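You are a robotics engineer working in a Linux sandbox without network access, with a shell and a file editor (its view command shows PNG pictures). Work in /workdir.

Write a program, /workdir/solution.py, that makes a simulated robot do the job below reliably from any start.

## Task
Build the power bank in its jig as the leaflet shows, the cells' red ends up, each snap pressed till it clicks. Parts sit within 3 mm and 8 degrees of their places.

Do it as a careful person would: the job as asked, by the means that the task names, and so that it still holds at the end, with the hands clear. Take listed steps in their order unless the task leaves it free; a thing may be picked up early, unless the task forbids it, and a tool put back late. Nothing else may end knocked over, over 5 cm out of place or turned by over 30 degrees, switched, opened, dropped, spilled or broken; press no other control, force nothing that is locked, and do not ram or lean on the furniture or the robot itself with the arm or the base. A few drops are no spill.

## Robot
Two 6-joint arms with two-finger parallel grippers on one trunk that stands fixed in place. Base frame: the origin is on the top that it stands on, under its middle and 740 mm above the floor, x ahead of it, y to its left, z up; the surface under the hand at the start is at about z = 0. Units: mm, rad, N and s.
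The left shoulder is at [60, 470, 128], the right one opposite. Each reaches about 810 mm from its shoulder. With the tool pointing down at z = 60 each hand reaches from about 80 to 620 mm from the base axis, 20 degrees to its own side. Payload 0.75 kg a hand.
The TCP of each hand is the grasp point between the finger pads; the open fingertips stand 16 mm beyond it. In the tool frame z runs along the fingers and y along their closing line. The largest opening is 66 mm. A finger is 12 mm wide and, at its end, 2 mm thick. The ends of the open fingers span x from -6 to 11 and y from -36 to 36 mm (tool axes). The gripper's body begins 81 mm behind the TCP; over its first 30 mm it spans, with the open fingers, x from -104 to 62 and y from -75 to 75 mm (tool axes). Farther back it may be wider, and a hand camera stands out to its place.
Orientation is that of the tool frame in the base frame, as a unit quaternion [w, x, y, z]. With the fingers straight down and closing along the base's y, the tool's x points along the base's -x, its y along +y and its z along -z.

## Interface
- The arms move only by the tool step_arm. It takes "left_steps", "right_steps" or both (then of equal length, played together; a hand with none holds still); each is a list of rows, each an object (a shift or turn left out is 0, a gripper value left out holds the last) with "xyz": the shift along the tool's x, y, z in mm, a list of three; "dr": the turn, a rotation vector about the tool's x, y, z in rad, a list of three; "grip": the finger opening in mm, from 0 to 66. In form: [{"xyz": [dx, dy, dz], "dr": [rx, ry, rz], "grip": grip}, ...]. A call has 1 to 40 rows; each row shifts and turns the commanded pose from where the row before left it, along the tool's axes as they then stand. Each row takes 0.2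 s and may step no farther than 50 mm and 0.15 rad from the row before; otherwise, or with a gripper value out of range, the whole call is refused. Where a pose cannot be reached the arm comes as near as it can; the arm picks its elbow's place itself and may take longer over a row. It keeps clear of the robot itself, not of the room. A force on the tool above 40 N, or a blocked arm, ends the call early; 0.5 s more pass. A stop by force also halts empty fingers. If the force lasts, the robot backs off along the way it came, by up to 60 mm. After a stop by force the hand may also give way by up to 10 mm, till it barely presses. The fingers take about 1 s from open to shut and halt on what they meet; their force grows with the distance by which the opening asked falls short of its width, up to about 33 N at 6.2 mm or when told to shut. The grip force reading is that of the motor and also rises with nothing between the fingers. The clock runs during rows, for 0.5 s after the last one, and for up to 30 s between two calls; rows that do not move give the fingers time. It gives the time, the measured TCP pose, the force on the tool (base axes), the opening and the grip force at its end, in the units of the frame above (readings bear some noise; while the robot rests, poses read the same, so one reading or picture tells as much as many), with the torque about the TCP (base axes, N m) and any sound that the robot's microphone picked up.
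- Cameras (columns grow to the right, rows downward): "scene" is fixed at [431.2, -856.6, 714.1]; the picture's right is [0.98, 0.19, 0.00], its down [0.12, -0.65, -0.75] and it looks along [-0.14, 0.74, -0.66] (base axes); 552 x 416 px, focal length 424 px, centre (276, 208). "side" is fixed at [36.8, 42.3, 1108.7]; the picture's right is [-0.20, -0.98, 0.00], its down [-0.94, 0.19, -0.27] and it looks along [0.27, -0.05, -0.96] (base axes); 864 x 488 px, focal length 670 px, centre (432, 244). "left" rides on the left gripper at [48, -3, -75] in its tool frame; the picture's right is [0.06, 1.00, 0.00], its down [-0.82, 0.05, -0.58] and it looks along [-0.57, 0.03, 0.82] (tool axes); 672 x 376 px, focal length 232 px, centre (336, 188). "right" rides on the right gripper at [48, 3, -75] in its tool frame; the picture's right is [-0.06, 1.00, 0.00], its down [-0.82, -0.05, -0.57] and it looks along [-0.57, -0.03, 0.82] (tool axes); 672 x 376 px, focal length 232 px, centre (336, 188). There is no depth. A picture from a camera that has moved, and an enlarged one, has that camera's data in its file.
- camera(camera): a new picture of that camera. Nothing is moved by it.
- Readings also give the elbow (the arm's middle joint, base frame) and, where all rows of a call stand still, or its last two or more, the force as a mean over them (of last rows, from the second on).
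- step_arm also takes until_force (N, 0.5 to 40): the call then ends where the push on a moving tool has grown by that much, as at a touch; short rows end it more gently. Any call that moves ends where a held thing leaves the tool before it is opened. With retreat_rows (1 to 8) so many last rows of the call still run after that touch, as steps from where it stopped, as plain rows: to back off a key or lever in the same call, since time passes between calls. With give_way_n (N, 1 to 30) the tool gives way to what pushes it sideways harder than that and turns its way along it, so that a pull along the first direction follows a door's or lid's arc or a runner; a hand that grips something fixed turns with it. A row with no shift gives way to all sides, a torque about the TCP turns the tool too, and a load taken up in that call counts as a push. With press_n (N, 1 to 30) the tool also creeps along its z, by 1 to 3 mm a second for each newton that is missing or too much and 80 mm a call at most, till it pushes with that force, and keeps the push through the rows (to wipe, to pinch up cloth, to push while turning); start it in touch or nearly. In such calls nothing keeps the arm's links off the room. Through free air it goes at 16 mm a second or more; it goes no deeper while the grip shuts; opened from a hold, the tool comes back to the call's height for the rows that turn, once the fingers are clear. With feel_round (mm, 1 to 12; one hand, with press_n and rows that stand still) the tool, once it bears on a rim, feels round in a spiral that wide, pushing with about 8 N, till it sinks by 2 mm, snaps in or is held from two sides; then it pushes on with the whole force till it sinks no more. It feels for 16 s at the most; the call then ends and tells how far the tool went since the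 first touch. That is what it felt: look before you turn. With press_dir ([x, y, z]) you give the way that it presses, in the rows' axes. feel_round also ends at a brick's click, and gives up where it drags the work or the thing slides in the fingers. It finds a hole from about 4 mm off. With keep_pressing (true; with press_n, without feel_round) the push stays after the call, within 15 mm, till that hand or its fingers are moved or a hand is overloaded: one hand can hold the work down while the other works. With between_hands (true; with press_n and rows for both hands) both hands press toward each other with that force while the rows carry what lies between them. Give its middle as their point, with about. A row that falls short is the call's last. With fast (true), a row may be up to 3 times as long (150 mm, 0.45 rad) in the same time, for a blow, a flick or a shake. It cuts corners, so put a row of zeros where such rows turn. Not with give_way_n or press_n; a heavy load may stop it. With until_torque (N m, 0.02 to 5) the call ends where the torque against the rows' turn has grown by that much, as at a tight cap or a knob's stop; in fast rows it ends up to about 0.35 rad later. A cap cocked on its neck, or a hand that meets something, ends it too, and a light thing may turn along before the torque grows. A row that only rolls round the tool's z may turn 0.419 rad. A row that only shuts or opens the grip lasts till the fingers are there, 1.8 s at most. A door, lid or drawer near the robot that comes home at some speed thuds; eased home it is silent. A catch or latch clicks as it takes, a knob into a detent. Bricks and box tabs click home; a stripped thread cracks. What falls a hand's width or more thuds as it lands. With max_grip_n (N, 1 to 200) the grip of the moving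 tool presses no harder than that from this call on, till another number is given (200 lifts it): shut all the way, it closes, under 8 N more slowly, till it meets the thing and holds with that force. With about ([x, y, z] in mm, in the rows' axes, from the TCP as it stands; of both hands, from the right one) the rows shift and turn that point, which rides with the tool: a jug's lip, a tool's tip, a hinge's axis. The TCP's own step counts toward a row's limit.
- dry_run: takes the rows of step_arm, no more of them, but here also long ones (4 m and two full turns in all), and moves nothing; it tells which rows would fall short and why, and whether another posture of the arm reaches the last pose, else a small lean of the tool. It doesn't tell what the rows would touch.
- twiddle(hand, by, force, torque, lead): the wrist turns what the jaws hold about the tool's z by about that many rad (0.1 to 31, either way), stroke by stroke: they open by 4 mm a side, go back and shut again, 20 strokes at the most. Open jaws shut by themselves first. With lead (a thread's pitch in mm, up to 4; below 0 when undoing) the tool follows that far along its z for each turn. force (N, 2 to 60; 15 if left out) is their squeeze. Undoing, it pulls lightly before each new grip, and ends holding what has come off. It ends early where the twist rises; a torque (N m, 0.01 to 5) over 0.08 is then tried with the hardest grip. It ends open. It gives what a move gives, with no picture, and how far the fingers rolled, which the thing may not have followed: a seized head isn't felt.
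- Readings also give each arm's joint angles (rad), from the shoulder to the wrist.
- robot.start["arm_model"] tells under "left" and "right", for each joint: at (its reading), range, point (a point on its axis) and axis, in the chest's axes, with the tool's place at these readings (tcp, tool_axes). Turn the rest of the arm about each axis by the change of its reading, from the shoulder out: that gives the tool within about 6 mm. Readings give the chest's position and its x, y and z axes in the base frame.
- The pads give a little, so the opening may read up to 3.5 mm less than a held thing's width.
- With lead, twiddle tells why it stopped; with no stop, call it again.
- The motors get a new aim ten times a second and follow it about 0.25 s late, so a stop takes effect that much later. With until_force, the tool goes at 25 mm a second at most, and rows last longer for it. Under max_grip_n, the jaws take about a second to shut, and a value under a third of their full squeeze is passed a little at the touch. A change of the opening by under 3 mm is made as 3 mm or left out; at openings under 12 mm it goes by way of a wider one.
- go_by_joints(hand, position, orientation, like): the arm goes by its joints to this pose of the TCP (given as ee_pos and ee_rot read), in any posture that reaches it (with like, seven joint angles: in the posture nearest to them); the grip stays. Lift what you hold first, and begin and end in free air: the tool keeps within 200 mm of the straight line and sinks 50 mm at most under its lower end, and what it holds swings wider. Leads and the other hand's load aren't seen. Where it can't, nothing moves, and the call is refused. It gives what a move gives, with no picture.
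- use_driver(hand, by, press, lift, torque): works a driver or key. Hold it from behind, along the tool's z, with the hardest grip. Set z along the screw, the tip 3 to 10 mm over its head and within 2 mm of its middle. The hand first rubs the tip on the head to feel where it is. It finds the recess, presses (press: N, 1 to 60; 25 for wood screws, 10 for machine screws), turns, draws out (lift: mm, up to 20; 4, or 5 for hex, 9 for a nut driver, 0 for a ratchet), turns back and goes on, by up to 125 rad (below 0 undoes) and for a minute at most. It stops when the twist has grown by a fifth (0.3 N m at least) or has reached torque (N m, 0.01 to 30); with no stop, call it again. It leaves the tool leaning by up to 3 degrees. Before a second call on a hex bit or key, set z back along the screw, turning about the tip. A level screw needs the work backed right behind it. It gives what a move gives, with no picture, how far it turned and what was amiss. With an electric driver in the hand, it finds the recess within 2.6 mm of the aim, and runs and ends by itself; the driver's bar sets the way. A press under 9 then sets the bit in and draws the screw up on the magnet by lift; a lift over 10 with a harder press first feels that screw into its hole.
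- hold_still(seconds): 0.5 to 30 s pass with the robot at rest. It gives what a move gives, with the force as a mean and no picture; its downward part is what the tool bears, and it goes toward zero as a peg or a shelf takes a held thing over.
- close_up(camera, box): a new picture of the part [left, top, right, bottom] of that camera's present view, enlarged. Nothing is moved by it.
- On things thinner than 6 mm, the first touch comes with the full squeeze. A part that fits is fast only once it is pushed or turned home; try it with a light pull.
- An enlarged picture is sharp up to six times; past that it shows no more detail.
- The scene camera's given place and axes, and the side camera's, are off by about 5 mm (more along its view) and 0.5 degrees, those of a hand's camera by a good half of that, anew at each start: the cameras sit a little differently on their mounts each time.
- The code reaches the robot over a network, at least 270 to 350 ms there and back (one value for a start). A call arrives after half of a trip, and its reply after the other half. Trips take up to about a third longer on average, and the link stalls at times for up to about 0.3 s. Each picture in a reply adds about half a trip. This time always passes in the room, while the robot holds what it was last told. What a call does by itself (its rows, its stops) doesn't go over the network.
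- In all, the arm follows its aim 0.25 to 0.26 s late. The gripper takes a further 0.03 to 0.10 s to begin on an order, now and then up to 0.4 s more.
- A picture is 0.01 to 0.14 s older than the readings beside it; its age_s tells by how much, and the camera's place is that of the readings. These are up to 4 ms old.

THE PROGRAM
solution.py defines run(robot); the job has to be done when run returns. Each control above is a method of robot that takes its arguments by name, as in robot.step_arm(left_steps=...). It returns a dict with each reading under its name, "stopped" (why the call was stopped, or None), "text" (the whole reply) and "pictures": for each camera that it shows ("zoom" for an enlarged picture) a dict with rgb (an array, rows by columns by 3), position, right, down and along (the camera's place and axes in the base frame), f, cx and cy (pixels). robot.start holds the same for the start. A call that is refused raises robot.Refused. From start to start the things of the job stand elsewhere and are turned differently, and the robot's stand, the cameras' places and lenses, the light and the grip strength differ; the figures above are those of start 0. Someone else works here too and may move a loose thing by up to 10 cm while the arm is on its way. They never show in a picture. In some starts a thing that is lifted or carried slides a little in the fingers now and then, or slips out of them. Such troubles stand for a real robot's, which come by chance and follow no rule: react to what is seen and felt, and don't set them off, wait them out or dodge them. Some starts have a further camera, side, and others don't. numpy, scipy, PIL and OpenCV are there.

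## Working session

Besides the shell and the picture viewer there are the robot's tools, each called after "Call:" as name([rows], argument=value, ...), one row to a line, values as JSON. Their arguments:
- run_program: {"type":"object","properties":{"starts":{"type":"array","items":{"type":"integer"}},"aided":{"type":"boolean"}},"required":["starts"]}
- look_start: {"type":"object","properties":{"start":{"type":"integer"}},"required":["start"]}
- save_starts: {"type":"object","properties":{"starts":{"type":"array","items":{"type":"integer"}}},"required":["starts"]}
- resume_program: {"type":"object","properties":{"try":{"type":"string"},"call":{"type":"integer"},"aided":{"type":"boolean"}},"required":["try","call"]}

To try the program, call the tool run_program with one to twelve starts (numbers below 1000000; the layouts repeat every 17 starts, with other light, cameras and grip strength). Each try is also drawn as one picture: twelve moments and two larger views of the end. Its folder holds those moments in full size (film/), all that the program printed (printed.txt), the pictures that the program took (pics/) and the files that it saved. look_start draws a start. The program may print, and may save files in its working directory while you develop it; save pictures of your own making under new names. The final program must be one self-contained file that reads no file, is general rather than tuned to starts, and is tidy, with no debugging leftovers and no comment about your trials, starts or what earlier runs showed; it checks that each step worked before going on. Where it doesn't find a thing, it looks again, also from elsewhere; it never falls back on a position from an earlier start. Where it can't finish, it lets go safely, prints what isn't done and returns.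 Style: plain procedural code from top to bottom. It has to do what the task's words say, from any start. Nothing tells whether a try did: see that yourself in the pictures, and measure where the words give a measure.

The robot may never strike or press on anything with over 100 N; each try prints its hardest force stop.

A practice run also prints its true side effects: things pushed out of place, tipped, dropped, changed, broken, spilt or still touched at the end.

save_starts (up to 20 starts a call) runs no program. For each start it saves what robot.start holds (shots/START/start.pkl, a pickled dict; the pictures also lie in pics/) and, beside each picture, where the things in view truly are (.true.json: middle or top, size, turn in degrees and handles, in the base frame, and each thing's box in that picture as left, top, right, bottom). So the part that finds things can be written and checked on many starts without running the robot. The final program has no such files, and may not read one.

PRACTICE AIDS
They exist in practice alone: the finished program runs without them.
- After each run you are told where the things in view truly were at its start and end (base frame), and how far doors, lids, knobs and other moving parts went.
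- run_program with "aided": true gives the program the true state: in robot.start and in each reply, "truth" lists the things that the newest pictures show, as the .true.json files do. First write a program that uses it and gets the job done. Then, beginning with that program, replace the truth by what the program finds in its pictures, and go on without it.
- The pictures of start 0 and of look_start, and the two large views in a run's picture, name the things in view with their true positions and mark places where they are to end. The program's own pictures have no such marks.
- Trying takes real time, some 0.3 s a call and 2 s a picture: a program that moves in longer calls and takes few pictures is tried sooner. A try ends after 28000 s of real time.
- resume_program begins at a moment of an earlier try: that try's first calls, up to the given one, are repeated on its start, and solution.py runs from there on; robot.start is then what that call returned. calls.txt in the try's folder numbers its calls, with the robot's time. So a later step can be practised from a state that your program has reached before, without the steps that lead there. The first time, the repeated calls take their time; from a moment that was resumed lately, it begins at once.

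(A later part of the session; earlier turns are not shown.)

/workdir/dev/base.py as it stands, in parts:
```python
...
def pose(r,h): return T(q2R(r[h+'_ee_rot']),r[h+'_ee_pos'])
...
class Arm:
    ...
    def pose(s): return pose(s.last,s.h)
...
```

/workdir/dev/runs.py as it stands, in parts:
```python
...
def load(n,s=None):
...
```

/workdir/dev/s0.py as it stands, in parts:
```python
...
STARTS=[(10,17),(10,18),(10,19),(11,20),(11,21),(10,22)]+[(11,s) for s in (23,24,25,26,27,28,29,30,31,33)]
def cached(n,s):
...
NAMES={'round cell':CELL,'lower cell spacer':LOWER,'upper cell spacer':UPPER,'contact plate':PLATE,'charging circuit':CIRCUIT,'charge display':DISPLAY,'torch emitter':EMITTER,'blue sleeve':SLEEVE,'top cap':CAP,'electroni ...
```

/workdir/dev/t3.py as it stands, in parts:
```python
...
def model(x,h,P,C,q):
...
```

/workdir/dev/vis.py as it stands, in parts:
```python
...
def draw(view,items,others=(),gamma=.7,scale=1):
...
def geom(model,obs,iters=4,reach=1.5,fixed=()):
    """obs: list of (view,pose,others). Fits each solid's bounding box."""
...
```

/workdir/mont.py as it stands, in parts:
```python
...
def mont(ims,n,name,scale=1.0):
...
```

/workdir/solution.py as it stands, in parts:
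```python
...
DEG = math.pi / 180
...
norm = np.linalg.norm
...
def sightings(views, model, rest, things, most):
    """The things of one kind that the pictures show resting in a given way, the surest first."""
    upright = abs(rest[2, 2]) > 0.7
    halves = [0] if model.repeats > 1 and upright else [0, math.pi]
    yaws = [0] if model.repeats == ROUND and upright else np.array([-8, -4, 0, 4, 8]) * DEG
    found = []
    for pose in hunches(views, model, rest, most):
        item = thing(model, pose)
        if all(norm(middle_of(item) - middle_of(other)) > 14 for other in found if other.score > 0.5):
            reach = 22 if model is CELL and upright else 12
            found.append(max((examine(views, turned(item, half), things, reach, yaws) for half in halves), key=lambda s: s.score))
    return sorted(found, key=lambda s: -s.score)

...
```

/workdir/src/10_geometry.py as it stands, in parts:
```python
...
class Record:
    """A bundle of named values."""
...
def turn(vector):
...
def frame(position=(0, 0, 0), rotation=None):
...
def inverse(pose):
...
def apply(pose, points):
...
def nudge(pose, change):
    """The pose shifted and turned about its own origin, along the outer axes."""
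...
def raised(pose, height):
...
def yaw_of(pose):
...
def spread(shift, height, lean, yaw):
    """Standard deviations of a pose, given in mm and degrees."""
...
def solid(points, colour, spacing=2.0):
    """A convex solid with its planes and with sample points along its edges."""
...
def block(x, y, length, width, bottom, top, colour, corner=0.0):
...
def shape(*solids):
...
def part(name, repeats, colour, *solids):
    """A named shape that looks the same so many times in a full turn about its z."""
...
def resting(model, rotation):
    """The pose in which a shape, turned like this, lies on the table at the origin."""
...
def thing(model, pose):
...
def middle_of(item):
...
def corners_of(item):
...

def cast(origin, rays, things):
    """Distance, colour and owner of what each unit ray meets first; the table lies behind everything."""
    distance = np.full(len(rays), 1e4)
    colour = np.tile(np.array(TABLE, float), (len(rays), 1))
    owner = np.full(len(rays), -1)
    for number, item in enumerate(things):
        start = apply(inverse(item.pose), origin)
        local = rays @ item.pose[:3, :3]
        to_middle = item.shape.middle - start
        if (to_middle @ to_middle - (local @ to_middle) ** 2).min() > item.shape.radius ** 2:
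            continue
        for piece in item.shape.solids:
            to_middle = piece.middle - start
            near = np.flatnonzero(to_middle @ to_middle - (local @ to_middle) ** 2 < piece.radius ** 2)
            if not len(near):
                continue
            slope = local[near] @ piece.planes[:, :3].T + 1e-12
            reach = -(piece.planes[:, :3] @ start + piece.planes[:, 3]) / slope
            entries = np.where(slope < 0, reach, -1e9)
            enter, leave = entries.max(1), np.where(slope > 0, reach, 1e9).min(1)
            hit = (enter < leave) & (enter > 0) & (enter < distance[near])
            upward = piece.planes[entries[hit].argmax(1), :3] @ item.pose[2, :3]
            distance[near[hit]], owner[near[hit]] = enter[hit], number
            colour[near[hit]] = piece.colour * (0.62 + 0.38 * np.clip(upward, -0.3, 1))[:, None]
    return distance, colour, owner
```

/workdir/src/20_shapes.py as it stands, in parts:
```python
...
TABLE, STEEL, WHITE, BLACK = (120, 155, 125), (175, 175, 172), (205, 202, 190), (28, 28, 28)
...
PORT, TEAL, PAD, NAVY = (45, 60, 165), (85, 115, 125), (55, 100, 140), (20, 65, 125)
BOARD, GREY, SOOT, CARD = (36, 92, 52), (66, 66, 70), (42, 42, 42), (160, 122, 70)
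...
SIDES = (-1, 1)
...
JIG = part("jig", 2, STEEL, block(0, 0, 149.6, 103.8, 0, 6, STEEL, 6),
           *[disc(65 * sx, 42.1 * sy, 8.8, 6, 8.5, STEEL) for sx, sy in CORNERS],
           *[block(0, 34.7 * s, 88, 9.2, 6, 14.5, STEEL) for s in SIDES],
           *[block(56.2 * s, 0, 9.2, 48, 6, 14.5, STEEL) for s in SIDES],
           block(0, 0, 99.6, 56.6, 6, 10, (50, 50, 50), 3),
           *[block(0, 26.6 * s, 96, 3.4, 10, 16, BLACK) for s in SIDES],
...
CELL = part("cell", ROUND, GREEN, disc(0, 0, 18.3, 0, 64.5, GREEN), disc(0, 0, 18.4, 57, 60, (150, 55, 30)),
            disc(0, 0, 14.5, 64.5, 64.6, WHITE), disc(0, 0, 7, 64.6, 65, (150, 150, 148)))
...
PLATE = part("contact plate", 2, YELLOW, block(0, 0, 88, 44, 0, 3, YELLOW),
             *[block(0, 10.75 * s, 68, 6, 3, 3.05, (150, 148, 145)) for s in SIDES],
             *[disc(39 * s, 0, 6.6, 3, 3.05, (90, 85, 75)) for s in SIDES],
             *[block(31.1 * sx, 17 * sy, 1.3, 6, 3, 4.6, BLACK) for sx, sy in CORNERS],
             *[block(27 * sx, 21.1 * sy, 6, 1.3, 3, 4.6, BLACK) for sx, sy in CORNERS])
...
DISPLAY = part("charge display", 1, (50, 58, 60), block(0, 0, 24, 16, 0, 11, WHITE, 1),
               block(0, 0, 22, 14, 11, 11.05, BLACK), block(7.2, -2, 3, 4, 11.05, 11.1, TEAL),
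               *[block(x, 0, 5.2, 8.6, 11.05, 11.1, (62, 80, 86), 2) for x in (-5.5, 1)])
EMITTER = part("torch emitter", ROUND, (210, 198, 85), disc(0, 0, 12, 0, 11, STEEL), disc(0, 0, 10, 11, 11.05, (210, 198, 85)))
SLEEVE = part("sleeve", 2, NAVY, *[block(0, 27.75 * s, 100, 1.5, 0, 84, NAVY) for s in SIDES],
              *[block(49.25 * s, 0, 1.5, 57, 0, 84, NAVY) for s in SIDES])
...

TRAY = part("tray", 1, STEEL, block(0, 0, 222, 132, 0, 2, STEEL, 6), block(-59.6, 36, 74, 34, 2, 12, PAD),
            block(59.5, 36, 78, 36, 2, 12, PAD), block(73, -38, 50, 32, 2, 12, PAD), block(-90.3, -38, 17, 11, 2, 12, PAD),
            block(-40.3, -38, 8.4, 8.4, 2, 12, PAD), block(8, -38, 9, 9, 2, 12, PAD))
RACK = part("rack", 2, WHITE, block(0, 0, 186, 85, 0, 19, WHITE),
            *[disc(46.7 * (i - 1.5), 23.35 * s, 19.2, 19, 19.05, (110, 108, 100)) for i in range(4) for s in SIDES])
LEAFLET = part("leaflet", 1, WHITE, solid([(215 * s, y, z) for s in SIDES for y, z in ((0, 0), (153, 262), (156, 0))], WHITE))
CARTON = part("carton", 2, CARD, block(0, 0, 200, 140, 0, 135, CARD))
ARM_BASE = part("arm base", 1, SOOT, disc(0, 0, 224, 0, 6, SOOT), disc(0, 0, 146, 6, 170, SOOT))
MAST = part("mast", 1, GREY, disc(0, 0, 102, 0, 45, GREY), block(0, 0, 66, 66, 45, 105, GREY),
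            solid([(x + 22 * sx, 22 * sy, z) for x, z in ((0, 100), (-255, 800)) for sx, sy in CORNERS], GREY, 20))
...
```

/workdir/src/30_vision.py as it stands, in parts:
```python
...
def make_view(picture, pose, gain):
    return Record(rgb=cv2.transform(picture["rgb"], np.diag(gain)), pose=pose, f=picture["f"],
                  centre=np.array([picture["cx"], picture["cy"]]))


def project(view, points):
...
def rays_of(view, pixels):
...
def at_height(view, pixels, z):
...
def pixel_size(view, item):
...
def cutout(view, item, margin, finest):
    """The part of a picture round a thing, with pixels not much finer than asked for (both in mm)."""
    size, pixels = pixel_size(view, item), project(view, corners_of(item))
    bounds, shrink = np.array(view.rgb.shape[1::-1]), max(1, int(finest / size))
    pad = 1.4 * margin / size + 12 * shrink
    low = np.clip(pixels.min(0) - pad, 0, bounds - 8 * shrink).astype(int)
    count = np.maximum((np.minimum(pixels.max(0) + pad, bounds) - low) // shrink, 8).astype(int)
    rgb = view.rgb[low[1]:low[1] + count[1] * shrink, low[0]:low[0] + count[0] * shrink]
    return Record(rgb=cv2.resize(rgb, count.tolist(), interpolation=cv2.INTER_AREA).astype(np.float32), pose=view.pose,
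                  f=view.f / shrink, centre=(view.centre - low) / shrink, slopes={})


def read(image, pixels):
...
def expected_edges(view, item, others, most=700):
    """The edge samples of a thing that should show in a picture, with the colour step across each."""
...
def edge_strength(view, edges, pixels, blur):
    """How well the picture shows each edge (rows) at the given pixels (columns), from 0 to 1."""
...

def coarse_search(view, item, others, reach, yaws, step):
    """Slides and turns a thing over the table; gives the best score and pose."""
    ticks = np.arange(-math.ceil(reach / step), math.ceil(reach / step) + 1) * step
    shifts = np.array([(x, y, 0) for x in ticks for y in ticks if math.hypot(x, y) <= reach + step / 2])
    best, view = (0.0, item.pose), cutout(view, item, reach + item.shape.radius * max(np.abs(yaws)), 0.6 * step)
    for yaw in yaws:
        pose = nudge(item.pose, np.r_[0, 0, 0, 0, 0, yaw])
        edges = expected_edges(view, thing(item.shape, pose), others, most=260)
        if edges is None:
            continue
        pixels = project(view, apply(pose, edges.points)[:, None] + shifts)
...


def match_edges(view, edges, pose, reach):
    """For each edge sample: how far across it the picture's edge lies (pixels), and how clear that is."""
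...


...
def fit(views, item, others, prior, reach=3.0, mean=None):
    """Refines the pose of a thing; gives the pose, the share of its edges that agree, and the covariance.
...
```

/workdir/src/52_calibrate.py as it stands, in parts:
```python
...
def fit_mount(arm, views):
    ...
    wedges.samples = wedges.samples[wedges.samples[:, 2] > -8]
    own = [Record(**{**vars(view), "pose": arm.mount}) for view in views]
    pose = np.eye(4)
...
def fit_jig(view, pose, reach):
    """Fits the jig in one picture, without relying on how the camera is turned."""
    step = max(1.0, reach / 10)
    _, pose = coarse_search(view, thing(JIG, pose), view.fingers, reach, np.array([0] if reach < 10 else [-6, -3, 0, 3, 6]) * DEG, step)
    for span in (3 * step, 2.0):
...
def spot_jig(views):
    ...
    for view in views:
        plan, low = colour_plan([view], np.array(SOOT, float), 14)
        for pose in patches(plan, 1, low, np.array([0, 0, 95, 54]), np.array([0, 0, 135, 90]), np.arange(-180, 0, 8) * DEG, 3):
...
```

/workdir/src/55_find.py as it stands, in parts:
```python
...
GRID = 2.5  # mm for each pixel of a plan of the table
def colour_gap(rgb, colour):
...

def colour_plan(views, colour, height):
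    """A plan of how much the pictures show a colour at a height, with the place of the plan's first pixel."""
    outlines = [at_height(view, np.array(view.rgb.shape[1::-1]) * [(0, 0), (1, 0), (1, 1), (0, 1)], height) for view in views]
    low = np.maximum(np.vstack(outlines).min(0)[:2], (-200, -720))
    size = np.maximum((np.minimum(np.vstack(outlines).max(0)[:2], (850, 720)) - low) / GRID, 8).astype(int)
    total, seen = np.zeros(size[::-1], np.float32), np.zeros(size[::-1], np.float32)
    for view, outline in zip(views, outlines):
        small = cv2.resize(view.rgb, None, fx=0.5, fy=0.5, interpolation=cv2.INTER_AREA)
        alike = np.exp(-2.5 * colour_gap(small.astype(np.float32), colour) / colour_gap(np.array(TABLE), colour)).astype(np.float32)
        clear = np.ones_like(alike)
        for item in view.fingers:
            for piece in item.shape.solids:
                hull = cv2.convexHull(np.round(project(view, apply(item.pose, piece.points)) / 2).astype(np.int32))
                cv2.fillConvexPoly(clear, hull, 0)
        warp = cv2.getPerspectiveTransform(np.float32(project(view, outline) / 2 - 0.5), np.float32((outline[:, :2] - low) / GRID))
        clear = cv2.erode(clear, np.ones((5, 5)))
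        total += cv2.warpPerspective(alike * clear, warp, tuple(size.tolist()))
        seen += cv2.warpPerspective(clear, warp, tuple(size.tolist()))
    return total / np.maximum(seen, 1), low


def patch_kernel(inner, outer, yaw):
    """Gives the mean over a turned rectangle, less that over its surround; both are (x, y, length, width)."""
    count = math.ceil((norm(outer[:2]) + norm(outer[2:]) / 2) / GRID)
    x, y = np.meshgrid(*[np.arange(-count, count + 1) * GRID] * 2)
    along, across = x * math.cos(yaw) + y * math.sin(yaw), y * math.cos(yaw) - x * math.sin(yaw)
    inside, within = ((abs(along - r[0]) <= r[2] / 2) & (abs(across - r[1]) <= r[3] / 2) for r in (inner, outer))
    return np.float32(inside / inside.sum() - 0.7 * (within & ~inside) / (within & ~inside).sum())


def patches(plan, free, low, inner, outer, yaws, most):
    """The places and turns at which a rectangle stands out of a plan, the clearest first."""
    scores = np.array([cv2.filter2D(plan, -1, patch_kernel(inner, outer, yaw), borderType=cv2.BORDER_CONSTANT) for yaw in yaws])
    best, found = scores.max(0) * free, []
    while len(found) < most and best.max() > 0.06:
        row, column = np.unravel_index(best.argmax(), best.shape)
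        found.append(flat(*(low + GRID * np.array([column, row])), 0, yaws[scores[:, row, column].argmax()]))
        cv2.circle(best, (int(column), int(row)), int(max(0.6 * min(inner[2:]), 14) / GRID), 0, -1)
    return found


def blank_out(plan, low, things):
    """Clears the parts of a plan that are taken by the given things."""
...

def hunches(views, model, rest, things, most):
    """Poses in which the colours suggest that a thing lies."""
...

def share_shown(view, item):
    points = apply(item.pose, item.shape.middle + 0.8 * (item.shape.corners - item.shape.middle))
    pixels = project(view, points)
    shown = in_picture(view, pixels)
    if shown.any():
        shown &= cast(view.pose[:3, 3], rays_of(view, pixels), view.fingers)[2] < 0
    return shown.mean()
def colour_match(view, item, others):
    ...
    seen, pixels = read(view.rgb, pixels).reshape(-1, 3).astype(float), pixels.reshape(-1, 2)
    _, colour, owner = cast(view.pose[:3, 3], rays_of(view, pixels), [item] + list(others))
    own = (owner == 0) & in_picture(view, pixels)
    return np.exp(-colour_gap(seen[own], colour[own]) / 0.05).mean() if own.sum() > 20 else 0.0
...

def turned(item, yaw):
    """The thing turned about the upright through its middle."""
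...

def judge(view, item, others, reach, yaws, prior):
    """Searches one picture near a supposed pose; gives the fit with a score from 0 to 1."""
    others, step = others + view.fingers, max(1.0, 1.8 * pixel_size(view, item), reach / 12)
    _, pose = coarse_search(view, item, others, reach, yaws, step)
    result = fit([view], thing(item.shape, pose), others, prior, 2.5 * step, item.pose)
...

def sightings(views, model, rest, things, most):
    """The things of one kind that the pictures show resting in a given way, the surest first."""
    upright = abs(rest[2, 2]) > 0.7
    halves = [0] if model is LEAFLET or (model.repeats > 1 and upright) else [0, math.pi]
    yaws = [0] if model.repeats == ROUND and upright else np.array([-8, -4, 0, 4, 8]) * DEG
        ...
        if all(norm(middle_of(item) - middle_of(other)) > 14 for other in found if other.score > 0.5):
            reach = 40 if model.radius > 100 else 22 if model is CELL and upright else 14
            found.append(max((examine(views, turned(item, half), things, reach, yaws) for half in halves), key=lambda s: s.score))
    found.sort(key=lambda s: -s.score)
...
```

View /workdir/view/a.png

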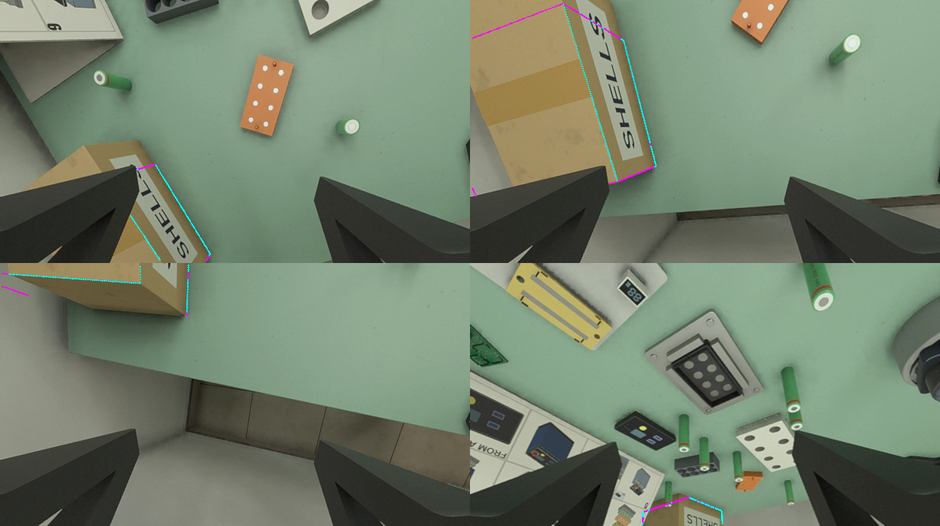

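```bash
cd /workdir && python3 - <<'E'
p='src/20_shapes.py'; s=open(p).read()
s=s.replace("block(0, 0, 200, 140, 0, 135, CARD)","block(0, 0, 200, 160, 0, 130, CARD)")
open(p,'w').write(s)
p='src/55_find.py'; s=open(p).read()
a=s.index('def colour_plan'); b=s.index('def patch_kernel')
s=s[:a]+'''def colour_plan(views, colour, height):
    """A plan of how much the pictures show a colour at a height, with the place of the plan's first pixel."""
    outlines = [at_height(view, np.array(view.rgb.shape[1::-1]) * [(0, 0), (1, 0), (1, 1), (0, 1)], height) for view in views]
    low = np.maximum(np.vstack(outlines).min(0)[:2], (-250, -720))
    size = np.maximum((np.minimum(np.vstack(outlines).max(0)[:2], (850, 720)) - low) / GRID, 8).astype(int)
    total, seen = np.zeros(size[::-1], np.float32), np.zeros(size[::-1], np.float32)
    colour = np.float32(colour)
    tolerance = 0.4 * max(colour_gap(np.float32(TABLE), colour), colour_gap(np.float32(TABLE), np.float32(STEEL)))
    for view, outline in zip(views, outlines):
        small = cv2.resize(view.rgb, None, fx=0.5, fy=0.5, interpolation=cv2.INTER_AREA).astype(np.float32)
        alike = np.exp(-colour_gap(small, colour) / tolerance).astype(np.float32)
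        clear = np.ones_like(alike)
        for item in view.fingers:
            for piece in item.shape.solids:
                hull = cv2.convexHull(np.round(project(view, apply(item.pose, piece.points)) / 2).astype(np.int32))
                cv2.fillConvexPoly(clear, hull, 0)
        warp = cv2.getPerspectiveTransform(np.float32(project(view, outline) / 2 - 0.5), np.float32((outline[:, :2] - low) / GRID))
        clear = cv2.erode(clear, np.ones((5, 5)))
        total += cv2.warpPerspective(alike * clear, warp, tuple(size.tolist()))
        seen += cv2.warpPerspective(clear, warp, tuple(size.tolist()))
    return total / np.maximum(seen, 1), low


def table_outline(views):
    """The convex outline of the table top, as far as the pictures show it."""
    plan, low = colour_plan(views, TABLE, 0)
    rows, columns = np.nonzero(cv2.erode(np.uint8(plan > 0.45), np.ones((7, 7))))
    return low + GRID * cv2.convexHull(np.c_[columns, rows].astype(np.int32))[:, 0]


def open_ground(size, low, scene):
    """A plan that is 1 where a loose thing may lie."""
    plan = np.zeros(size, np.float32)
    outlines = [(scene.table, 1)]
    for item in scene.fixtures:
        for piece in item.shape.solids:
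            points = apply(item.pose, piece.points)
            if item.shape is LEAFLET:
                points = np.vstack([points, points + 400 * item.pose[:3, 1]])
            if item.shape not in (TRAY, RACK) and points[:, 2].max() > 9:
                outlines.append((points[:, :2], 0))
    for points, value in outlines:
        cv2.fillConvexPoly(plan, cv2.convexHull(np.round((points - low) / GRID).astype(np.int32)), value)
    return plan


'''+s[b:]
a=s.index('def blank_out'); b=s.index('def share_shown')
s=s[:a]+'''def hunches(views, model, rest, scene, most):
    """Poses in which the colours suggest that a thing lies."""
    length, width, height = np.ptp(apply(rest, model.corners), axis=0)
    middle = apply(rest, model.middle)[2]
    marks = [(model.colour, middle + 0.25 * height, np.array([0, 0, length, width]) * 0.85, 8 + 0.4 * height)]
    yaws = [0.0] if abs(length - width) < 2 else np.arange(0, 180, 5 if length > 120 else 12) * DEG
    if model is CELL and height > 60:
        marks.append((WHITE, middle + height / 2, np.array([0, 0, 12, 12]), 8))
    poses = []
    for colour, level, inner, margin in marks:
        plan, low = colour_plan(views, colour, level)
        poses += patches(plan, open_ground(plan.shape, low, scene), low, inner, inner / 0.85 + [0, 0, margin, margin], yaws, most)
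    return [pose @ rest for pose in poses]


def find_fixture(views, model, scene):
    """Finds one of the large things, which no single picture shows whole; None if it is not there."""
    if model is LEAFLET:
        plan, low = colour_plan(views, TABLE, 0)
        free = cv2.erode(open_ground(plan.shape, low, scene), np.ones((40, 40)))
        poses = patches(1 - plan, free, low, np.array([0, 20, 430, 40]), np.array([0, 0, 470, 80]), np.arange(-130, -49, 2) * DEG, 2)
    else:
        poses = hunches(views, model, np.eye(4), scene, 3)
    best = None
    for item in [turned(thing(model, pose), half) for pose in poses for half in ([0, math.pi] if model is TRAY else [0])]:
        nearest = sorted(views, key=lambda view: -share_shown(view, item) / pixel_size(view, item))[:6]
        for reach in (25, 10, 5):
            result = fit(nearest, item, [], spread(25, 0.1, 0.01, 8), reach)
            item = thing(model, result.pose)
        item.score = result.quality * min(result.support / 120, 1)
        if item.score > (best.score if best else 0.2):
            best = item
    return best


'''+s[b:]
s=s.replace('''    points = apply(item.pose, item.shape.middle + 0.8 * (item.shape.corners - item.shape.middle))
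''','''    points = apply(item.pose, item.shape.samples[::max(1, len(item.shape.samples) // 30), :3])
''')
s=s.replace("def sightings(views, model, rest, things, most):","def sightings(views, model, rest, scene, most):")
s=s.replace("hunches(views, model, rest, things, most)","hunches(views, model, rest, scene, most)")
s=s.replace("[0] if model is LEAFLET or (model.repeats > 1 and upright) else","[0] if model.repeats > 1 and upright else")
s=s.replace("reach = 40 if model.radius > 100 else 22","reach = 22")
s=s.replace("turned(item, half), things, reach","turned(item, half), scene.fixtures + scene.loose, reach")
open(p,'w').write(s)
p='src/30_vision.py'; s=open(p).read()
s=s.replace("f=view.f / shrink, centre=(view.centre - low) / shrink, slopes={})","f=view.f / shrink, centre=(view.centre - low) / shrink, fingers=view.fingers, slopes={})")
s=s.replace("[item] + list(others))\n    distance, colour","[item] + list(others) + view.fingers)\n    distance, colour")
s=s.replace('''centre=np.array([picture["cx"], picture["cy"]]))''','''centre=np.array([picture["cx"], picture["cy"]]), fingers=[])''')
open(p,'w').write(s)
p='src/55_find.py'; s=open(p).read()
s=s.replace("others, step = others + view.fingers, max(","step = max(")
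s=s.replace("rays_of(view, pixels), [item] + list(others))","rays_of(view, pixels), [item] + list(others) + view.fingers)")
open(p,'w').write(s)
p='src/52_calibrate.py'; s=open(p).read()
s=s.replace(", view.fingers",", []").replace('"pose": arm.mount}','"pose": arm.mount, "fingers": []}').replace("np.array(SOOT, float)","SOOT")
open(p,'w').write(s)
E
cat > dev/t5.py <<'E'
exec(open('/workdir/dev/s0.py').read())
from multiprocessing import Pool
def g(k):
    A,views,tr,jig=cached(*k); out=[]; t0=time.process_time()
    scene=Record(table=table_outline(views),loose=[],fixtures=[thing(JIG,jig),thing(MAST,np.eye(4))]+[thing(ARM_BASE,frame(a.points[1]*[1,1,0])) for a in A.values()]); F=[]
    for m in (LEAFLET,CARTON,RACK,TRAY):
        s=find_fixture(views,m,scene)
        out.append('%d(%d %d %d)'%(100*s.score,*s.pose[:2,3],yaw_of(s.pose)/DEG) if s else 'NONE')
        if s: scene.fixtures.append(s); F.append(s)
    pickle.dump([(f.shape.name,f.pose) for f in F],open('/tmp/fx%d.pkl'%k[1],'wb'))
    if k[1]==20: mont([draw(v,F,gamma=.8) for v in [views[k] for k in (2,3,4,5,10,11)]],2,'view/a.png',.8)
    return '%d %s t%.0f'%(k[1],' '.join(out),time.process_time()-t0)+str(np.r_[scene.table.min(0),scene.table.max(0)].astype(int))
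with Pool(2) as p: print('\n'.join(p.map(g,STARTS)))
E
export OPENBLAS_NUM_THREADS=1; python3 dev/t5.py
```

```text
17 74(525 -91 -89) 67(664 328 -174) 72(252 136 90) 25(272 -332 -84) t5[-100 -720  847  522]
18 21(214 46 -90) NONE NONE 30(276 -398 -89) t5[ -95 -720  725  520]
19 62(568 26 -91) NONE 70(301 234 89) NONE t5[ -54 -635  765  617]
20 59(456 -45 -91) 37(619 435 4) 65(208 182 89) NONE t6[-145 -687  680  575]
21 52(580 59 -90) 63(702 486 94) 65(308 282 88) 21(307 -209 93) t5[ -46 -572  775  672]
22 35(571 -46 -91) NONE 79(300 183 89) 22(197 -300 -116) t5[ -54 -685  768  570]
23 71(559 -34 -94) NONE 79(309 184 89) NONE t5[ -44 -680  775  570]
24 56(467 -43 -90) 53(605 440 5) 79(200 184 90) 25(226 -318 -89) t6[-147 -682  750  575]
25 NONE 53(642 407 95) 67(252 184 89) NONE t5[-100 -682  722  580]
26 50(530 47 -90) NONE 76(258 232 89) NONE t5[ -95 -632  727  622]
27 NONE NONE 76(261 171 113) 23(332 -306 -89) t5[ -47 -687  774  567]
28 56(552 0 -89) NONE 80(308 182 89) 28(331 -261 -89) t5[ -43 -680  776  567]
29 23(267 -182 -90) NONE 77(311 183 89) 21(704 24 -19) t4[ -41 -685  778  570]
30 46(479 -109 -94) NONE 77(258 135 89) 52(281 -345 -87) t5[ -95 -720  735  520]
31 64(476 -39 -89) 28(618 357 5) 69(203 185 90) NONE t5[-150 -680  775  572]
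33 58(533 126 -89) NONE 74(263 329 89) NONE t5[ -92 -530  730  717]
```

View /workdir/view/a.png

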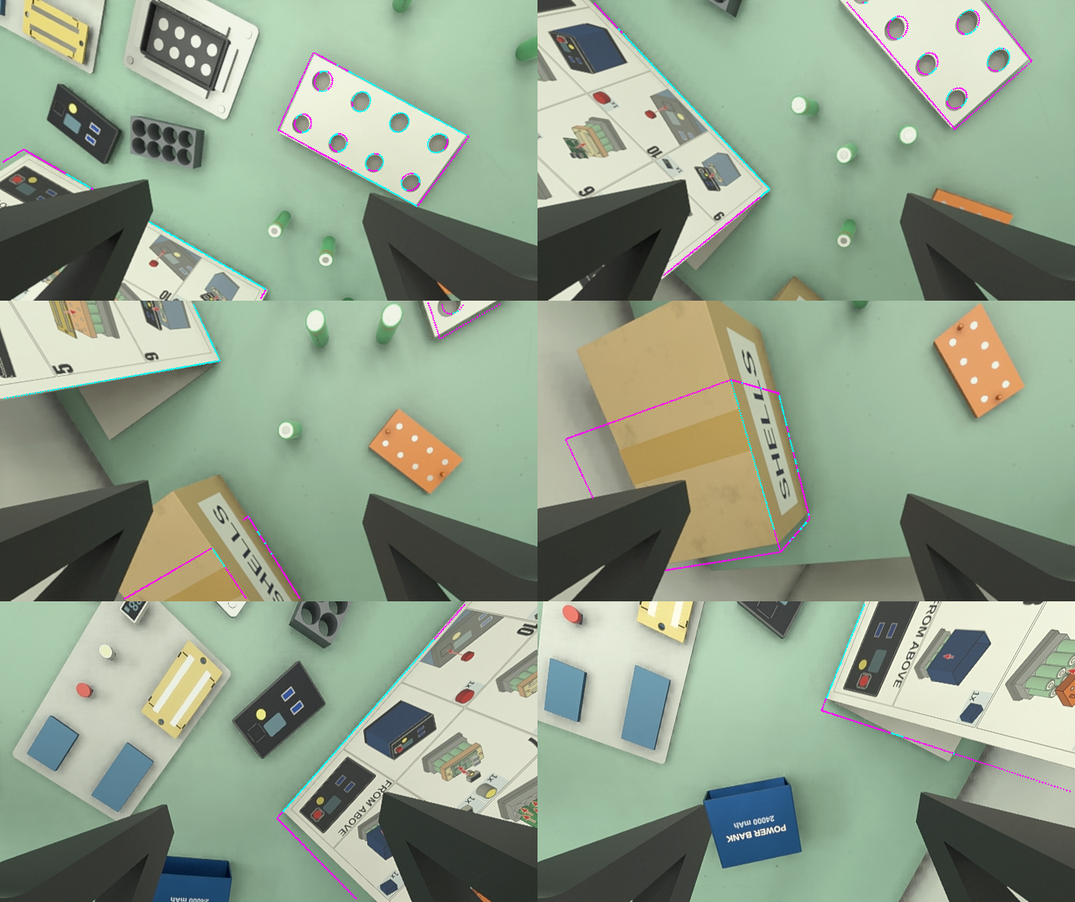

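```bash
cd /workdir && cat > dev/t6.py <<'E'
exec(open('/workdir/dev/s0.py').read())
def true_thing(t):
    m=NAMES[t['name']]; R=turn(Z*t['yaw']*DEG)@turn(X*t['tilt']*DEG)
    return thing(m,frame(t['centre'],R)@frame(-m.middle))
obs=[]
for k in ((11,25),(11,20),(11,28),(11,24),(11,26)):
    A,views,tr,jig=cached(*k); T=[true_thing(t) for t in tr if t['name']!='electronics board']
    pl=[t for t in T if t.shape is PLATE][0]; tray=thing(TRAY,pl.pose@frame((59.6,-36,-12)))
    for v in sorted(views,key=lambda v:-share_shown(v,tray)**2/pixel_size(v,tray))[:2]:
        r=judge(v,tray,T,10,[0],spread(10,3,1,2)); sh=r.pose@inverse(tray.pose); obs.append((v,r.pose,[thing(t.shape,sh@t.pose) for t in T]))
m,P=geom(TRAY,obs,5,7)
mont([draw(o[0],[thing(m,p)],o[2]) for o,p in zip(obs,P)][:4],2,'view/a.png',.8)
E
python3 dev/t6.py
```

```text
0 c 1.00 0.21 size 221.38 131.40 z -1.32 2.75  sd [0.9 0.6 0.7 0.8 0.7 0.6]
1 c -59.73 35.46 size 73.63 40.19 z 1.77 11.02  sd [1.2 0.7 0.9 1.5 1.  1. ]
2 c 60.82 36.26 size 76.30 34.47 z 3.51 8.68  sd [0.6 0.5 0.7 0.8 0.6 0.7]
3 c 73.06 -37.53 size 49.81 29.89 z 3.46 9.79  sd [0.6 0.6 0.7 0.8 0.5 0.7]
4 c -90.45 -38.14 size 17.30 11.02 z 4.04 9.35  sd [1.4 0.8 1.1 1.8 0.9 1.1]
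5 c -39.56 -38.03 size 9.24 8.63 z 2.81 11.00  sd [0.8 0.8 1.1 0.7 0.6 1. ]
6 c 5.17 -38.23 size 10.35 10.87 z 3.71 15.41  sd [0.6 0.6 0.8 0.6 0.6 0.8]
```

View /workdir/view/a.png

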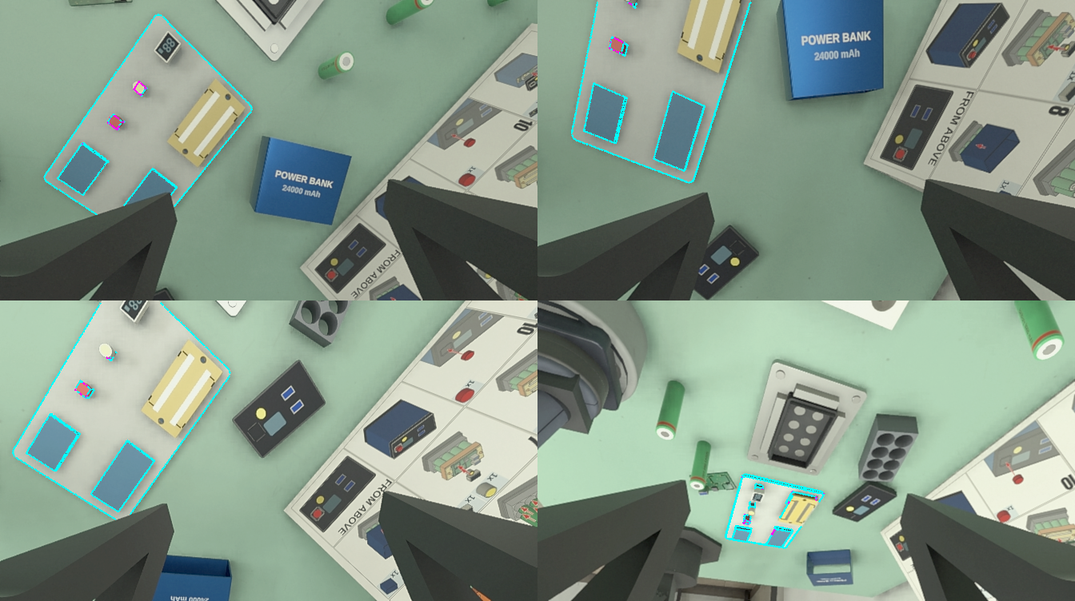

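```bash
cd /workdir && python3 - <<'E'
p='src/20_shapes.py'; s=open(p).read()
a=s.index('TRAY = part'); b=s.index('RACK = part')
s=s[:a]+'''TRAY = part("tray", 1, STEEL, block(0, 0, 222, 132, 0, 3, STEEL, 6), block(-59.6, 36, 66, 28, 3, 12, PAD),
            block(60, 36.3, 76, 35, 3, 12, PAD), block(72.5, -37.7, 50, 30, 3, 12, PAD), block(-90.3, -38, 17, 11, 3, 12, PAD),
            block(-40.3, -38, 8.4, 8.4, 3, 12, PAD), block(4.8, -38, 9, 9, 3, 12, PAD))
'''+s[b:]
s=s.replace("solid([(215 * s, y, z) for s in SIDES for y, z in ((0, 0), (153, 262), (156, 0))], WHITE)","solid([(211 * s, y, z) for s in SIDES for y, z in ((0, 0), (150, 259), (153, 0))], WHITE)")
open(p,'w').write(s)
p='src/55_find.py'; s=open(p).read()
a=s.index('def find_fixture'); b=s.index('def share_shown')
s=s[:a]+'''def fixture_hunches(views, model, scene):
    length, width, height = model.high - model.low
    plan, low = colour_plan(views, CARD if model is CARTON else TABLE, height if model is not LEAFLET else 0)
    free = open_ground(plan.shape, low, scene)
    if model is CARTON:
        return patches(plan, cv2.dilate(free, np.ones((100, 100))), low, np.array([0, 0, length, width]),
                       np.array([0, 0, length + 40, width + 40]), np.arange(0, 180, 6) * DEG, 1)
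    if model is LEAFLET:
        return patches(1 - plan, cv2.erode(free, np.ones((40, 40))), low, np.array([0, 55, length, 110]),
                       np.array([0, 35, length + 40, 150]), np.arange(-130, -49, 2) * DEG, 4)
    for item in scene.fixtures:
        cv2.fillConvexPoly(plan, cv2.convexHull(np.round((corners_of(item)[:, :2] - low) / GRID).astype(np.int32)), 1)
    return patches((1 - plan) * free, free, low, np.array([0, 0, length, width]), np.array([0, 0, length + 30, width + 30]),
                   np.arange(0, 180, 4) * DEG, 3)


def find_fixture(views, model, scene):
    """Finds one of the large things, which no single picture shows whole; None if it is not there."""
    yaws = [0, math.pi] if model is TRAY else [0, math.pi / 2] if model is CARTON else [0]
    best = None
    for item in [turned(thing(model, pose), yaw) for pose in fixture_hunches(views, model, scene) for yaw in yaws]:
        nearest = sorted(views, key=lambda view: -share_shown(view, item) / pixel_size(view, item))[:5]
        if model is not LEAFLET:
            item.pose = coarse_search(nearest[0], item, [], 40, np.array([-6, -3, 0, 3, 6]) * DEG, 4)[1]
        for reach in (25 if model is LEAFLET else 12, 7):
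            result = fit(nearest, item, [], spread(25, 0.1, 0.01, 8), reach)
            item.pose = result.pose
        item.score = result.quality * min(result.support / 120, 1)
        if item.score > (best.score if best else 0.2):
            best = item
    return best


'''+s[b:]
open(p,'w').write(s)
E
export OPENBLAS_NUM_THREADS=1; python3 dev/t5.py
```

```text
17 61(524 -95 -89) 58(640 368 95) 73(252 136 90) 58(312 -328 -83) t4[-100 -720  847  522]
18 22(523 -75 -91) NONE 77(257 135 89) 78(275 -353 -89) t4[ -95 -720  725  520]
19 49(568 30 -91) 63(694 434 94) 74(301 234 89) 31(279 -233 121) t5[ -54 -635  765  617]
20 52(456 -41 -91) 38(603 388 95) 66(208 182 89) 65(233 -276 -89) t5[-145 -687  680  575]
21 68(580 49 -90) 63(702 486 94) 60(308 281 88) 71(321 -206 -86) t5[ -46 -572  775  672]
22 30(573 -57 -90) NONE 80(300 183 89) 61(217 -261 -116) t4[ -54 -685  768  570]
23 69(559 -38 -94) NONE 77(309 184 89) 53(249 -308 -81) t4[ -44 -680  775  570]
24 64(467 -47 -90) 62(590 393 95) 78(200 184 90) 62(227 -275 -90) t4[-147 -682  750  575]
25 45(519 -85 -90) 48(645 373 95) 71(252 184 89) 72(258 -287 -90) t4[-100 -682  722  580]
26 44(530 58 -90) 54(648 457 94) 76(258 232 89) 65(279 -225 -90) t5[ -95 -632  727  622]
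27 37(578 -52 -89) 76(700 384 94) 77(261 169 113) 61(333 -322 -91) t4[ -47 -687  774  567]
28 45(555 -4 -88) NONE 74(308 183 89) 74(331 -278 -90) t4[ -43 -680  776  567]
29 46(564 -64 -88) 62(724 373 4) 66(311 183 89) 56(334 -275 -90) t4[ -41 -685  778  570]
30 67(479 -114 -94) 60(646 382 -85) 76(258 135 89) 74(281 -345 -87) t4[ -95 -720  735  520]
31 67(476 -50 -89) 21(576 411 95) 69(203 185 90) 69(273 -308 -84) t4[-150 -680  775  572]
33 70(533 130 -89) NONE 73(263 329 89) 45(304 -157 -91) t4[ -92 -530  730  717]
```

```bash
cd /workdir && cat > dev/t6.py <<'E'
exec(open('/workdir/dev/s0.py').read())
M={m.name:m for m in (LEAFLET,CARTON,RACK,TRAY)}; ims=[]
for k,vs in (((10,18),(3,4,5,9,10,11)),((10,22),(4,5,10)),((10,19),(8,9,10))):
    A,views,tr,jig=cached(*k); F=[thing(M[n],p) for n,p in pickle.load(open('/tmp/fx%d.pkl'%k[1],'rb'))]
    scene=Record(table=table_outline(views),loose=[],fixtures=F[:1]); H=fixture_hunches(views,CARTON,scene); print([h[:2,3] for h in H])
    ims+=[draw(views[i],F+[thing(CARTON,h) for h in H]) for i in vs]
mont(ims,3,'view/a.png',.6)
E
python3 dev/t6.py
```

```text
[array([609.52, 352.5 ])]
[array([639.72, 387.5 ])]
[array([670.51, 442.5 ])]
```

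View /workdir/view/a.png

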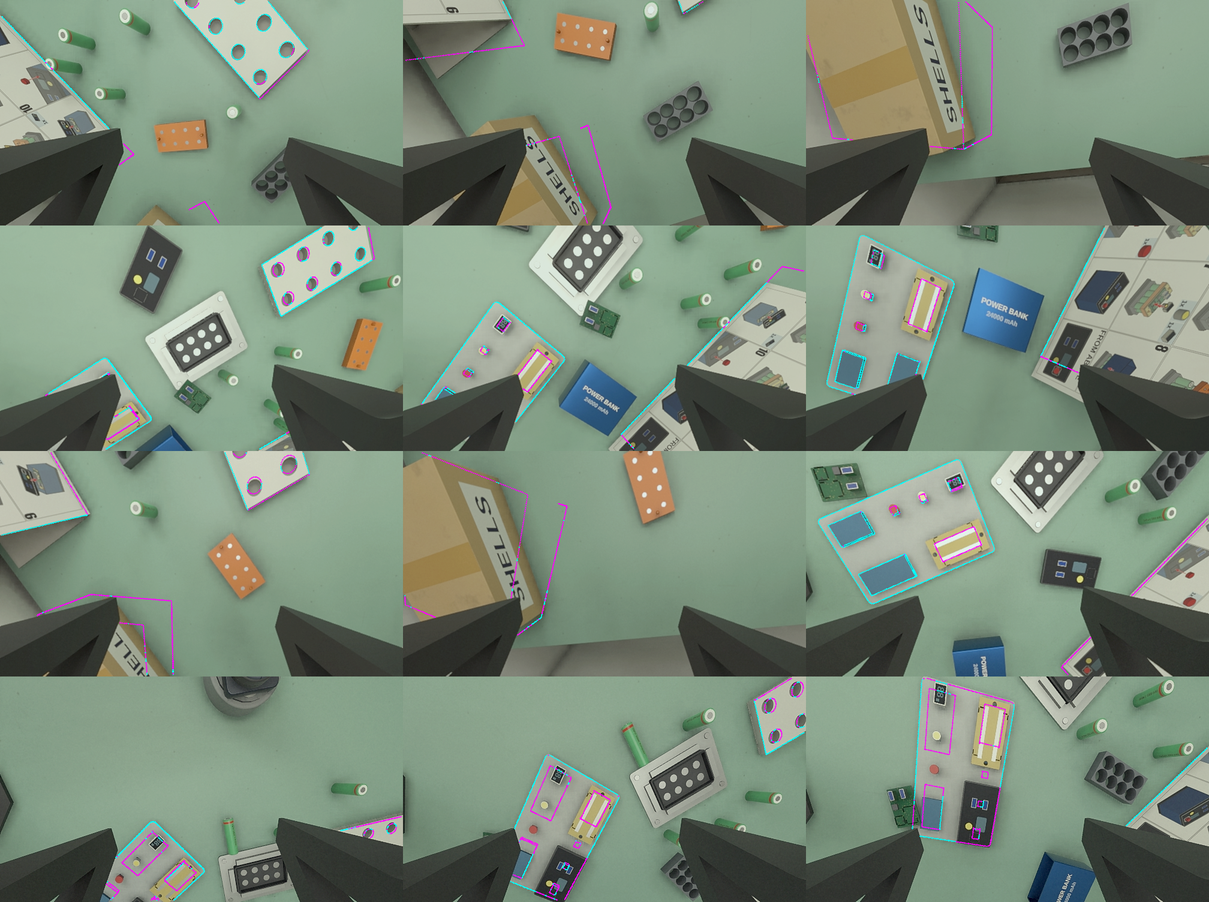

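```bash
cd /workdir && python3 - <<'E'
p='src/30_vision.py'; s=open(p).read()
a=s.index('def coarse_search'); b=s.index('def match_edges')
s=s[:a]+'''def coarse_search(views, item, others, reach, yaws, step):
    """Slides and turns a thing over the table; gives the pose in which its edges show best."""
    ticks = np.arange(-math.ceil(reach / step), math.ceil(reach / step) + 1) * step
    shifts = np.array([(x, y, 0) for x in ticks for y in ticks if math.hypot(x, y) <= reach + step / 2])
    views = [cutout(view, item, reach + item.shape.radius * max(np.abs(yaws)), 0.6 * step) for view in views]
    best = (0.0, item.pose)
    for yaw in yaws:
        pose, scores, total = turned(item, yaw).pose, np.zeros(len(shifts)), 3.0
        for view in views:
            edges = expected_edges(view, thing(item.shape, pose), others, most=260 if len(views) == 1 else 130)
            if edges is not None:
                pixels = project(view, apply(pose, edges.points)[:, None] + shifts)
                scores += edges.weight @ edge_strength(view, edges, pixels, 0.7 * step / pixel_size(view, item))
                total += edges.weight.sum()
        if scores.max() / total > best[0]:
            best = (scores.max() / total, nudge(pose, np.r_[shifts[scores.argmax()], 0, 0, 0]))
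    return best[1]


'''+s[b:]
open(p,'w').write(s)
p='src/55_find.py'; s=open(p).read()
a=s.index('def turned'); b=s.index('def judge'); t=s[a:b]; s=s[:a]+s[b:]
s=s.replace("_, pose = coarse_search(view, item","pose = coarse_search([view], item")
s=s.replace('''        if model is not LEAFLET:
            item.pose = coarse_search(nearest[0], item, [], 40, np.array([-6, -3, 0, 3, 6]) * DEG, 4)[1]
        for reach in (25 if model is LEAFLET else 12, 7):
''','''        turns = np.array([-12, -6, 0, 6, 12] if model is CARTON else [-3, 0, 3]) * DEG
        item.pose = coarse_search(nearest, item, [], 80 if model in (CARTON, LEAFLET) else 35, turns, 7 if model in (CARTON, LEAFLET) else 5)
        for reach in (16, 8):
''')
open(p,'w').write(s)
p='src/10_geometry.py'; s=open(p).read()
s=s.replace("def cast(",t+"def cast(")
open(p,'w').write(s)
p='src/52_calibrate.py'; s=open(p).read()
s=s.replace("_, pose = coarse_search(view, thing","pose = coarse_search([view], thing")
open(p,'w').write(s)
p='src/20_shapes.py'; s=open(p).read()
a=s.index('TRAY = part'); b=s.index('RACK = part')
s=s[:a]+'''TRAY = part("tray", 1, STEEL, block(0, 0, 222, 132, 0, 3, STEEL, 6), block(60, 36.3, 76, 35, 3, 12, PAD),
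            block(72.5, -37.7, 50, 30, 3, 12, PAD), block(-59.6, 36, 66, 28, 3, 12, PAD), block(-90.3, -38, 17, 11, 3, 12, PAD),
            block(-40.3, -38, 8.4, 8.4, 3, 12, PAD), block(4.8, -38, 9, 9, 3, 12, PAD))
TRAY.samples = np.vstack([piece.samples for piece in TRAY.solids[:3]])
'''+s[b:]
open(p,'w').write(s)
E
export OPENBLAS_NUM_THREADS=1; python3 dev/t5.py | cut -d'[' -f1
```

```text
17 62(524 -95 -89) 66(658 386 -174) 73(252 135 90) 91(312 -328 -83) t4
18 43(522 -112 -91) 66(647 341 -85) 77(257 135 89) 92(275 -354 -89) t5
19 49(568 30 -91) 68(692 456 94) 74(301 234 89) 35(279 -233 121) t4
20 52(456 -41 -91) 39(601 406 95) 66(208 182 89) 84(233 -276 -89) t6
21 68(580 49 -90) 72(700 507 94) 59(308 281 88) 91(321 -206 -86) t5
22 43(571 -57 -91) NONE 80(300 183 89) 84(217 -261 -116) t5
23 69(559 -38 -94) 65(723 368 4) 77(309 184 89) 60(249 -308 -81) t5
24 72(467 -47 -90) 53(612 374 -174) 78(200 184 90) 85(227 -274 -90) t5
25 45(519 -85 -90) NONE 71(252 184 89) 92(258 -287 -90) t4
26 59(531 58 -90) 48(650 431 94) 77(258 232 89) 80(279 -225 -90) t4
27 33(577 -59 -90) 76(700 384 94) 77(261 169 113) 76(333 -322 -90) t4
28 38(552 -5 -89) 62(696 419 -85) 74(308 183 89) 94(331 -278 -90) t4
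29 49(564 -64 -87) 62(724 373 4) 66(311 183 89) 87(333 -275 -90) t4
30 58(479 -114 -94) 66(647 368 -85) 76(258 135 89) 87(281 -345 -87) t4
31 67(476 -50 -89) 23(564 410 95) 69(203 185 90) 88(273 -308 -84) t4
33 82(533 130 -89) 53(656 529 94) 73(263 329 89) 53(304 -158 -91) t5
```

```bash
cd /workdir && python3 - <<'E'
p='src/20_shapes.py'; s=open(p).read()
s=s.replace("block(0, 0, 200, 160, 0, 130, CARD)","block(0, 0, 220, 160, 0, 130, CARD)")
open(p,'w').write(s)
p='src/55_find.py'; s=open(p).read()
s=s.replace("yaws = [0, math.pi] if model is TRAY else [0, math.pi / 2] if model is CARTON else [0]","yaws = [0, math.pi / 2] if model is CARTON else [0]")
s=s.replace("np.arange(0, 180, 4) * DEG, 3)","np.arange(-180, 0, 4) * DEG, 3)")
s=s.replace("np.array([-12, -6, 0, 6, 12] if model is CARTON","np.array([-20, -13, -6, 0, 6, 13, 20] if model is CARTON")
open(p,'w').write(s)
E
cat >> dev/s0.py <<'E'
def true_thing(t):
    m=NAMES[t['name']]; R=turn(Z*t['yaw']*DEG)@turn(X*t['tilt']*DEG)
    return thing(m,frame(t['centre'],R)@frame(-m.middle))
def scene_of(k):
    A,views,tr,jig=cached(*k); M={m.name:m for m in (LEAFLET,CARTON,RACK,TRAY)}
    scene=Record(table=table_outline(views),loose=[],fixtures=[thing(JIG,jig),thing(MAST,np.eye(4))]+[thing(ARM_BASE,frame(a.points[1]*[1,1,0])) for a in A.values()]+[thing(M[n],p) for n,p in pickle.load(open('/tmp/fx%d.pkl'%k[1],'rb'))])
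    return A,views,tr,jig,scene
E
cat > dev/t4.py <<'E'
exec(open('/workdir/dev/s0.py').read())
from multiprocessing import Pool
def g(k):
    A,views,tr,jig,scene=scene_of(k); out=[]; t0=time.process_time()
    for name,model in NAMES.items():
        if model is TRAY: continue
        rest=resting(model,turn(X*math.pi/2) if model is SLEEVE else np.eye(3))
        if model in(PLATE,DISPLAY,EMITTER): rest=raised(rest,12)
        S=sightings(views,model,rest,scene,12 if model is CELL else 4)
        T=[t for t in tr if t['name']==name and (model is not CELL or t['tilt']<5)]; used=set(); o=[]
        for t in T:
            d=[norm((middle_of(s)-t['centre'])) for s in S]
            if d and min(d)<14: i=int(np.argmin(d)); used.add(i); o.append('%d'%(100*S[i].score)+('!' if model.repeats==1 and abs((yaw_of(S[i].pose)/DEG-t['yaw']+180)%360-180)>20 else ''))
            else: o.append('MISS')
        bad=[S[i].score for i in range(len(S)) if i not in used]
        out.append(','.join(o)+'[%d]'%(100*max(bad+[0])))
    return '%d %s t%.0f'%(k[1],' '.join(out),time.process_time()-t0)
with Pool(2) as p: print('\n'.join(p.map(g,STARTS)))
E
export OPENBLAS_NUM_THREADS=1; python3 dev/t5.py | cut -d' ' -f1,5-7,11-13 | tr '\n' ';'; echo; python3 dev/t4.py
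```

```text
17 72(641 354 95) 91(312 -328 -83);18 68(646 349 -85) 92(275 -354 -89);19 75(693 447 94) 31(282 -227 -54);20 45(602 396 95) 84(233 -276 -89);21 79(701 498 94) 91(321 -206 -86);22 NONE 80(300 183 -116) t4[ -54;23 79(700 397 94) 60(249 -308 -81);24 71(589 401 95) 85(227 -274 -90);25 60(643 397 95) 92(258 -287 -90);26 56(677 479 -175) 80(279 -225 -90);27 86(699 394 94) 76(333 -322 -90);28 77(698 397 94) 94(331 -278 -90);29 70(702 399 94) 87(333 -275 -90);30 65(675 386 -175) 87(281 -345 -87);31 37(626 376 -174) 88(273 -308 -84);33 55(655 539 94) 53(304 -158 -91);
17 63,57,64,57,69,53,52,55[23] MISS[32] 73[38] 64[11] 63[22] 81[0] MISS[24] 23[18] MISS[25] t11
18 53,54,59,61,72,68,66,68[24] 79[18] 79[23] 61[11] 34[11] 72[44] MISS[39] 32[25] 91[45] t13
19 61,69,68,70,67,72,69[32] MISS[38] 82[24] 58[15] 63[19] 73[35] MISS[44] 36[31] MISS[56] t11
20 60,55,65,47,60,62,57,57[9] MISS[27] 61[31] 60[16] 55[11] MISS[0] MISS[35] MISS[52] MISS[37] t8
21 70,67,71,53,65,62,66,60[22] 87[30] 70[23] 60[24] 73[18] 78[37] MISS[30] 28[31] MISS[43] t11
22 67,70,55,60,68,68,62,60[22] 89[32] 82[27] 55[7] 21![10] 84[35] MISS[46] MISS[27] MISS[34] t11
23 62,60,58,64,62,58,67,57[24] 88[36] 80[25] 61[9] MISS[11] 73[35] MISS[25] 44[32] 15![40] t12
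24 56,59,70,66,57,65,67,62[31] MISS[28] 79[19] 62[15] MISS[24] MISS[0] MISS[41] 32[24] MISS[28] t9
25 59,58,58,67,63,68,71,56[22] 84[47] 65[23] 62[8] 64[15] 85[39] [59] 41[31] MISS[47] t11
26 60,61,67,50,62,62,56[20] 82[35] 72[24] 59[10] MISS[25] 85[35] MISS[48] MISS[32] 88[41] t12
27 67,76,56,49,55,70,68,66[27] 86[30] 83[26] 62[8] MISS[16] 78[32] MISS[25] 29[28] MISS[39] t11
28 72,60,66,64,69,66,68,69[27] 82[44] 83[24] 66[14] MISS[14] 82[39] MISS[58] 40[26] MISS[46] t11
29 58,54,67,60,64,68,67,69[24] MISS[18] 78[20] 60[10] MISS[14] 80[36] MISS[54] 35[22] MISS[45] t11
30 50,56,68,52,59,66,56[21] 88[30] 78[21] 58[13] MISS[16] 75[30] MISS[52] 34[24] 85[25] t11
31 59,62,66,71,51,59,52,62[21] MISS[30] 83[27] 61[9] 70[13] MISS[0] MISS[41] 36[24] MISS[23] t9
33 61,67,68,69,67,70,58,61[20] MISS[30] 87[24] 60[7] MISS[15] 78[41] MISS[57] 38[34] MISS[31] t10
```

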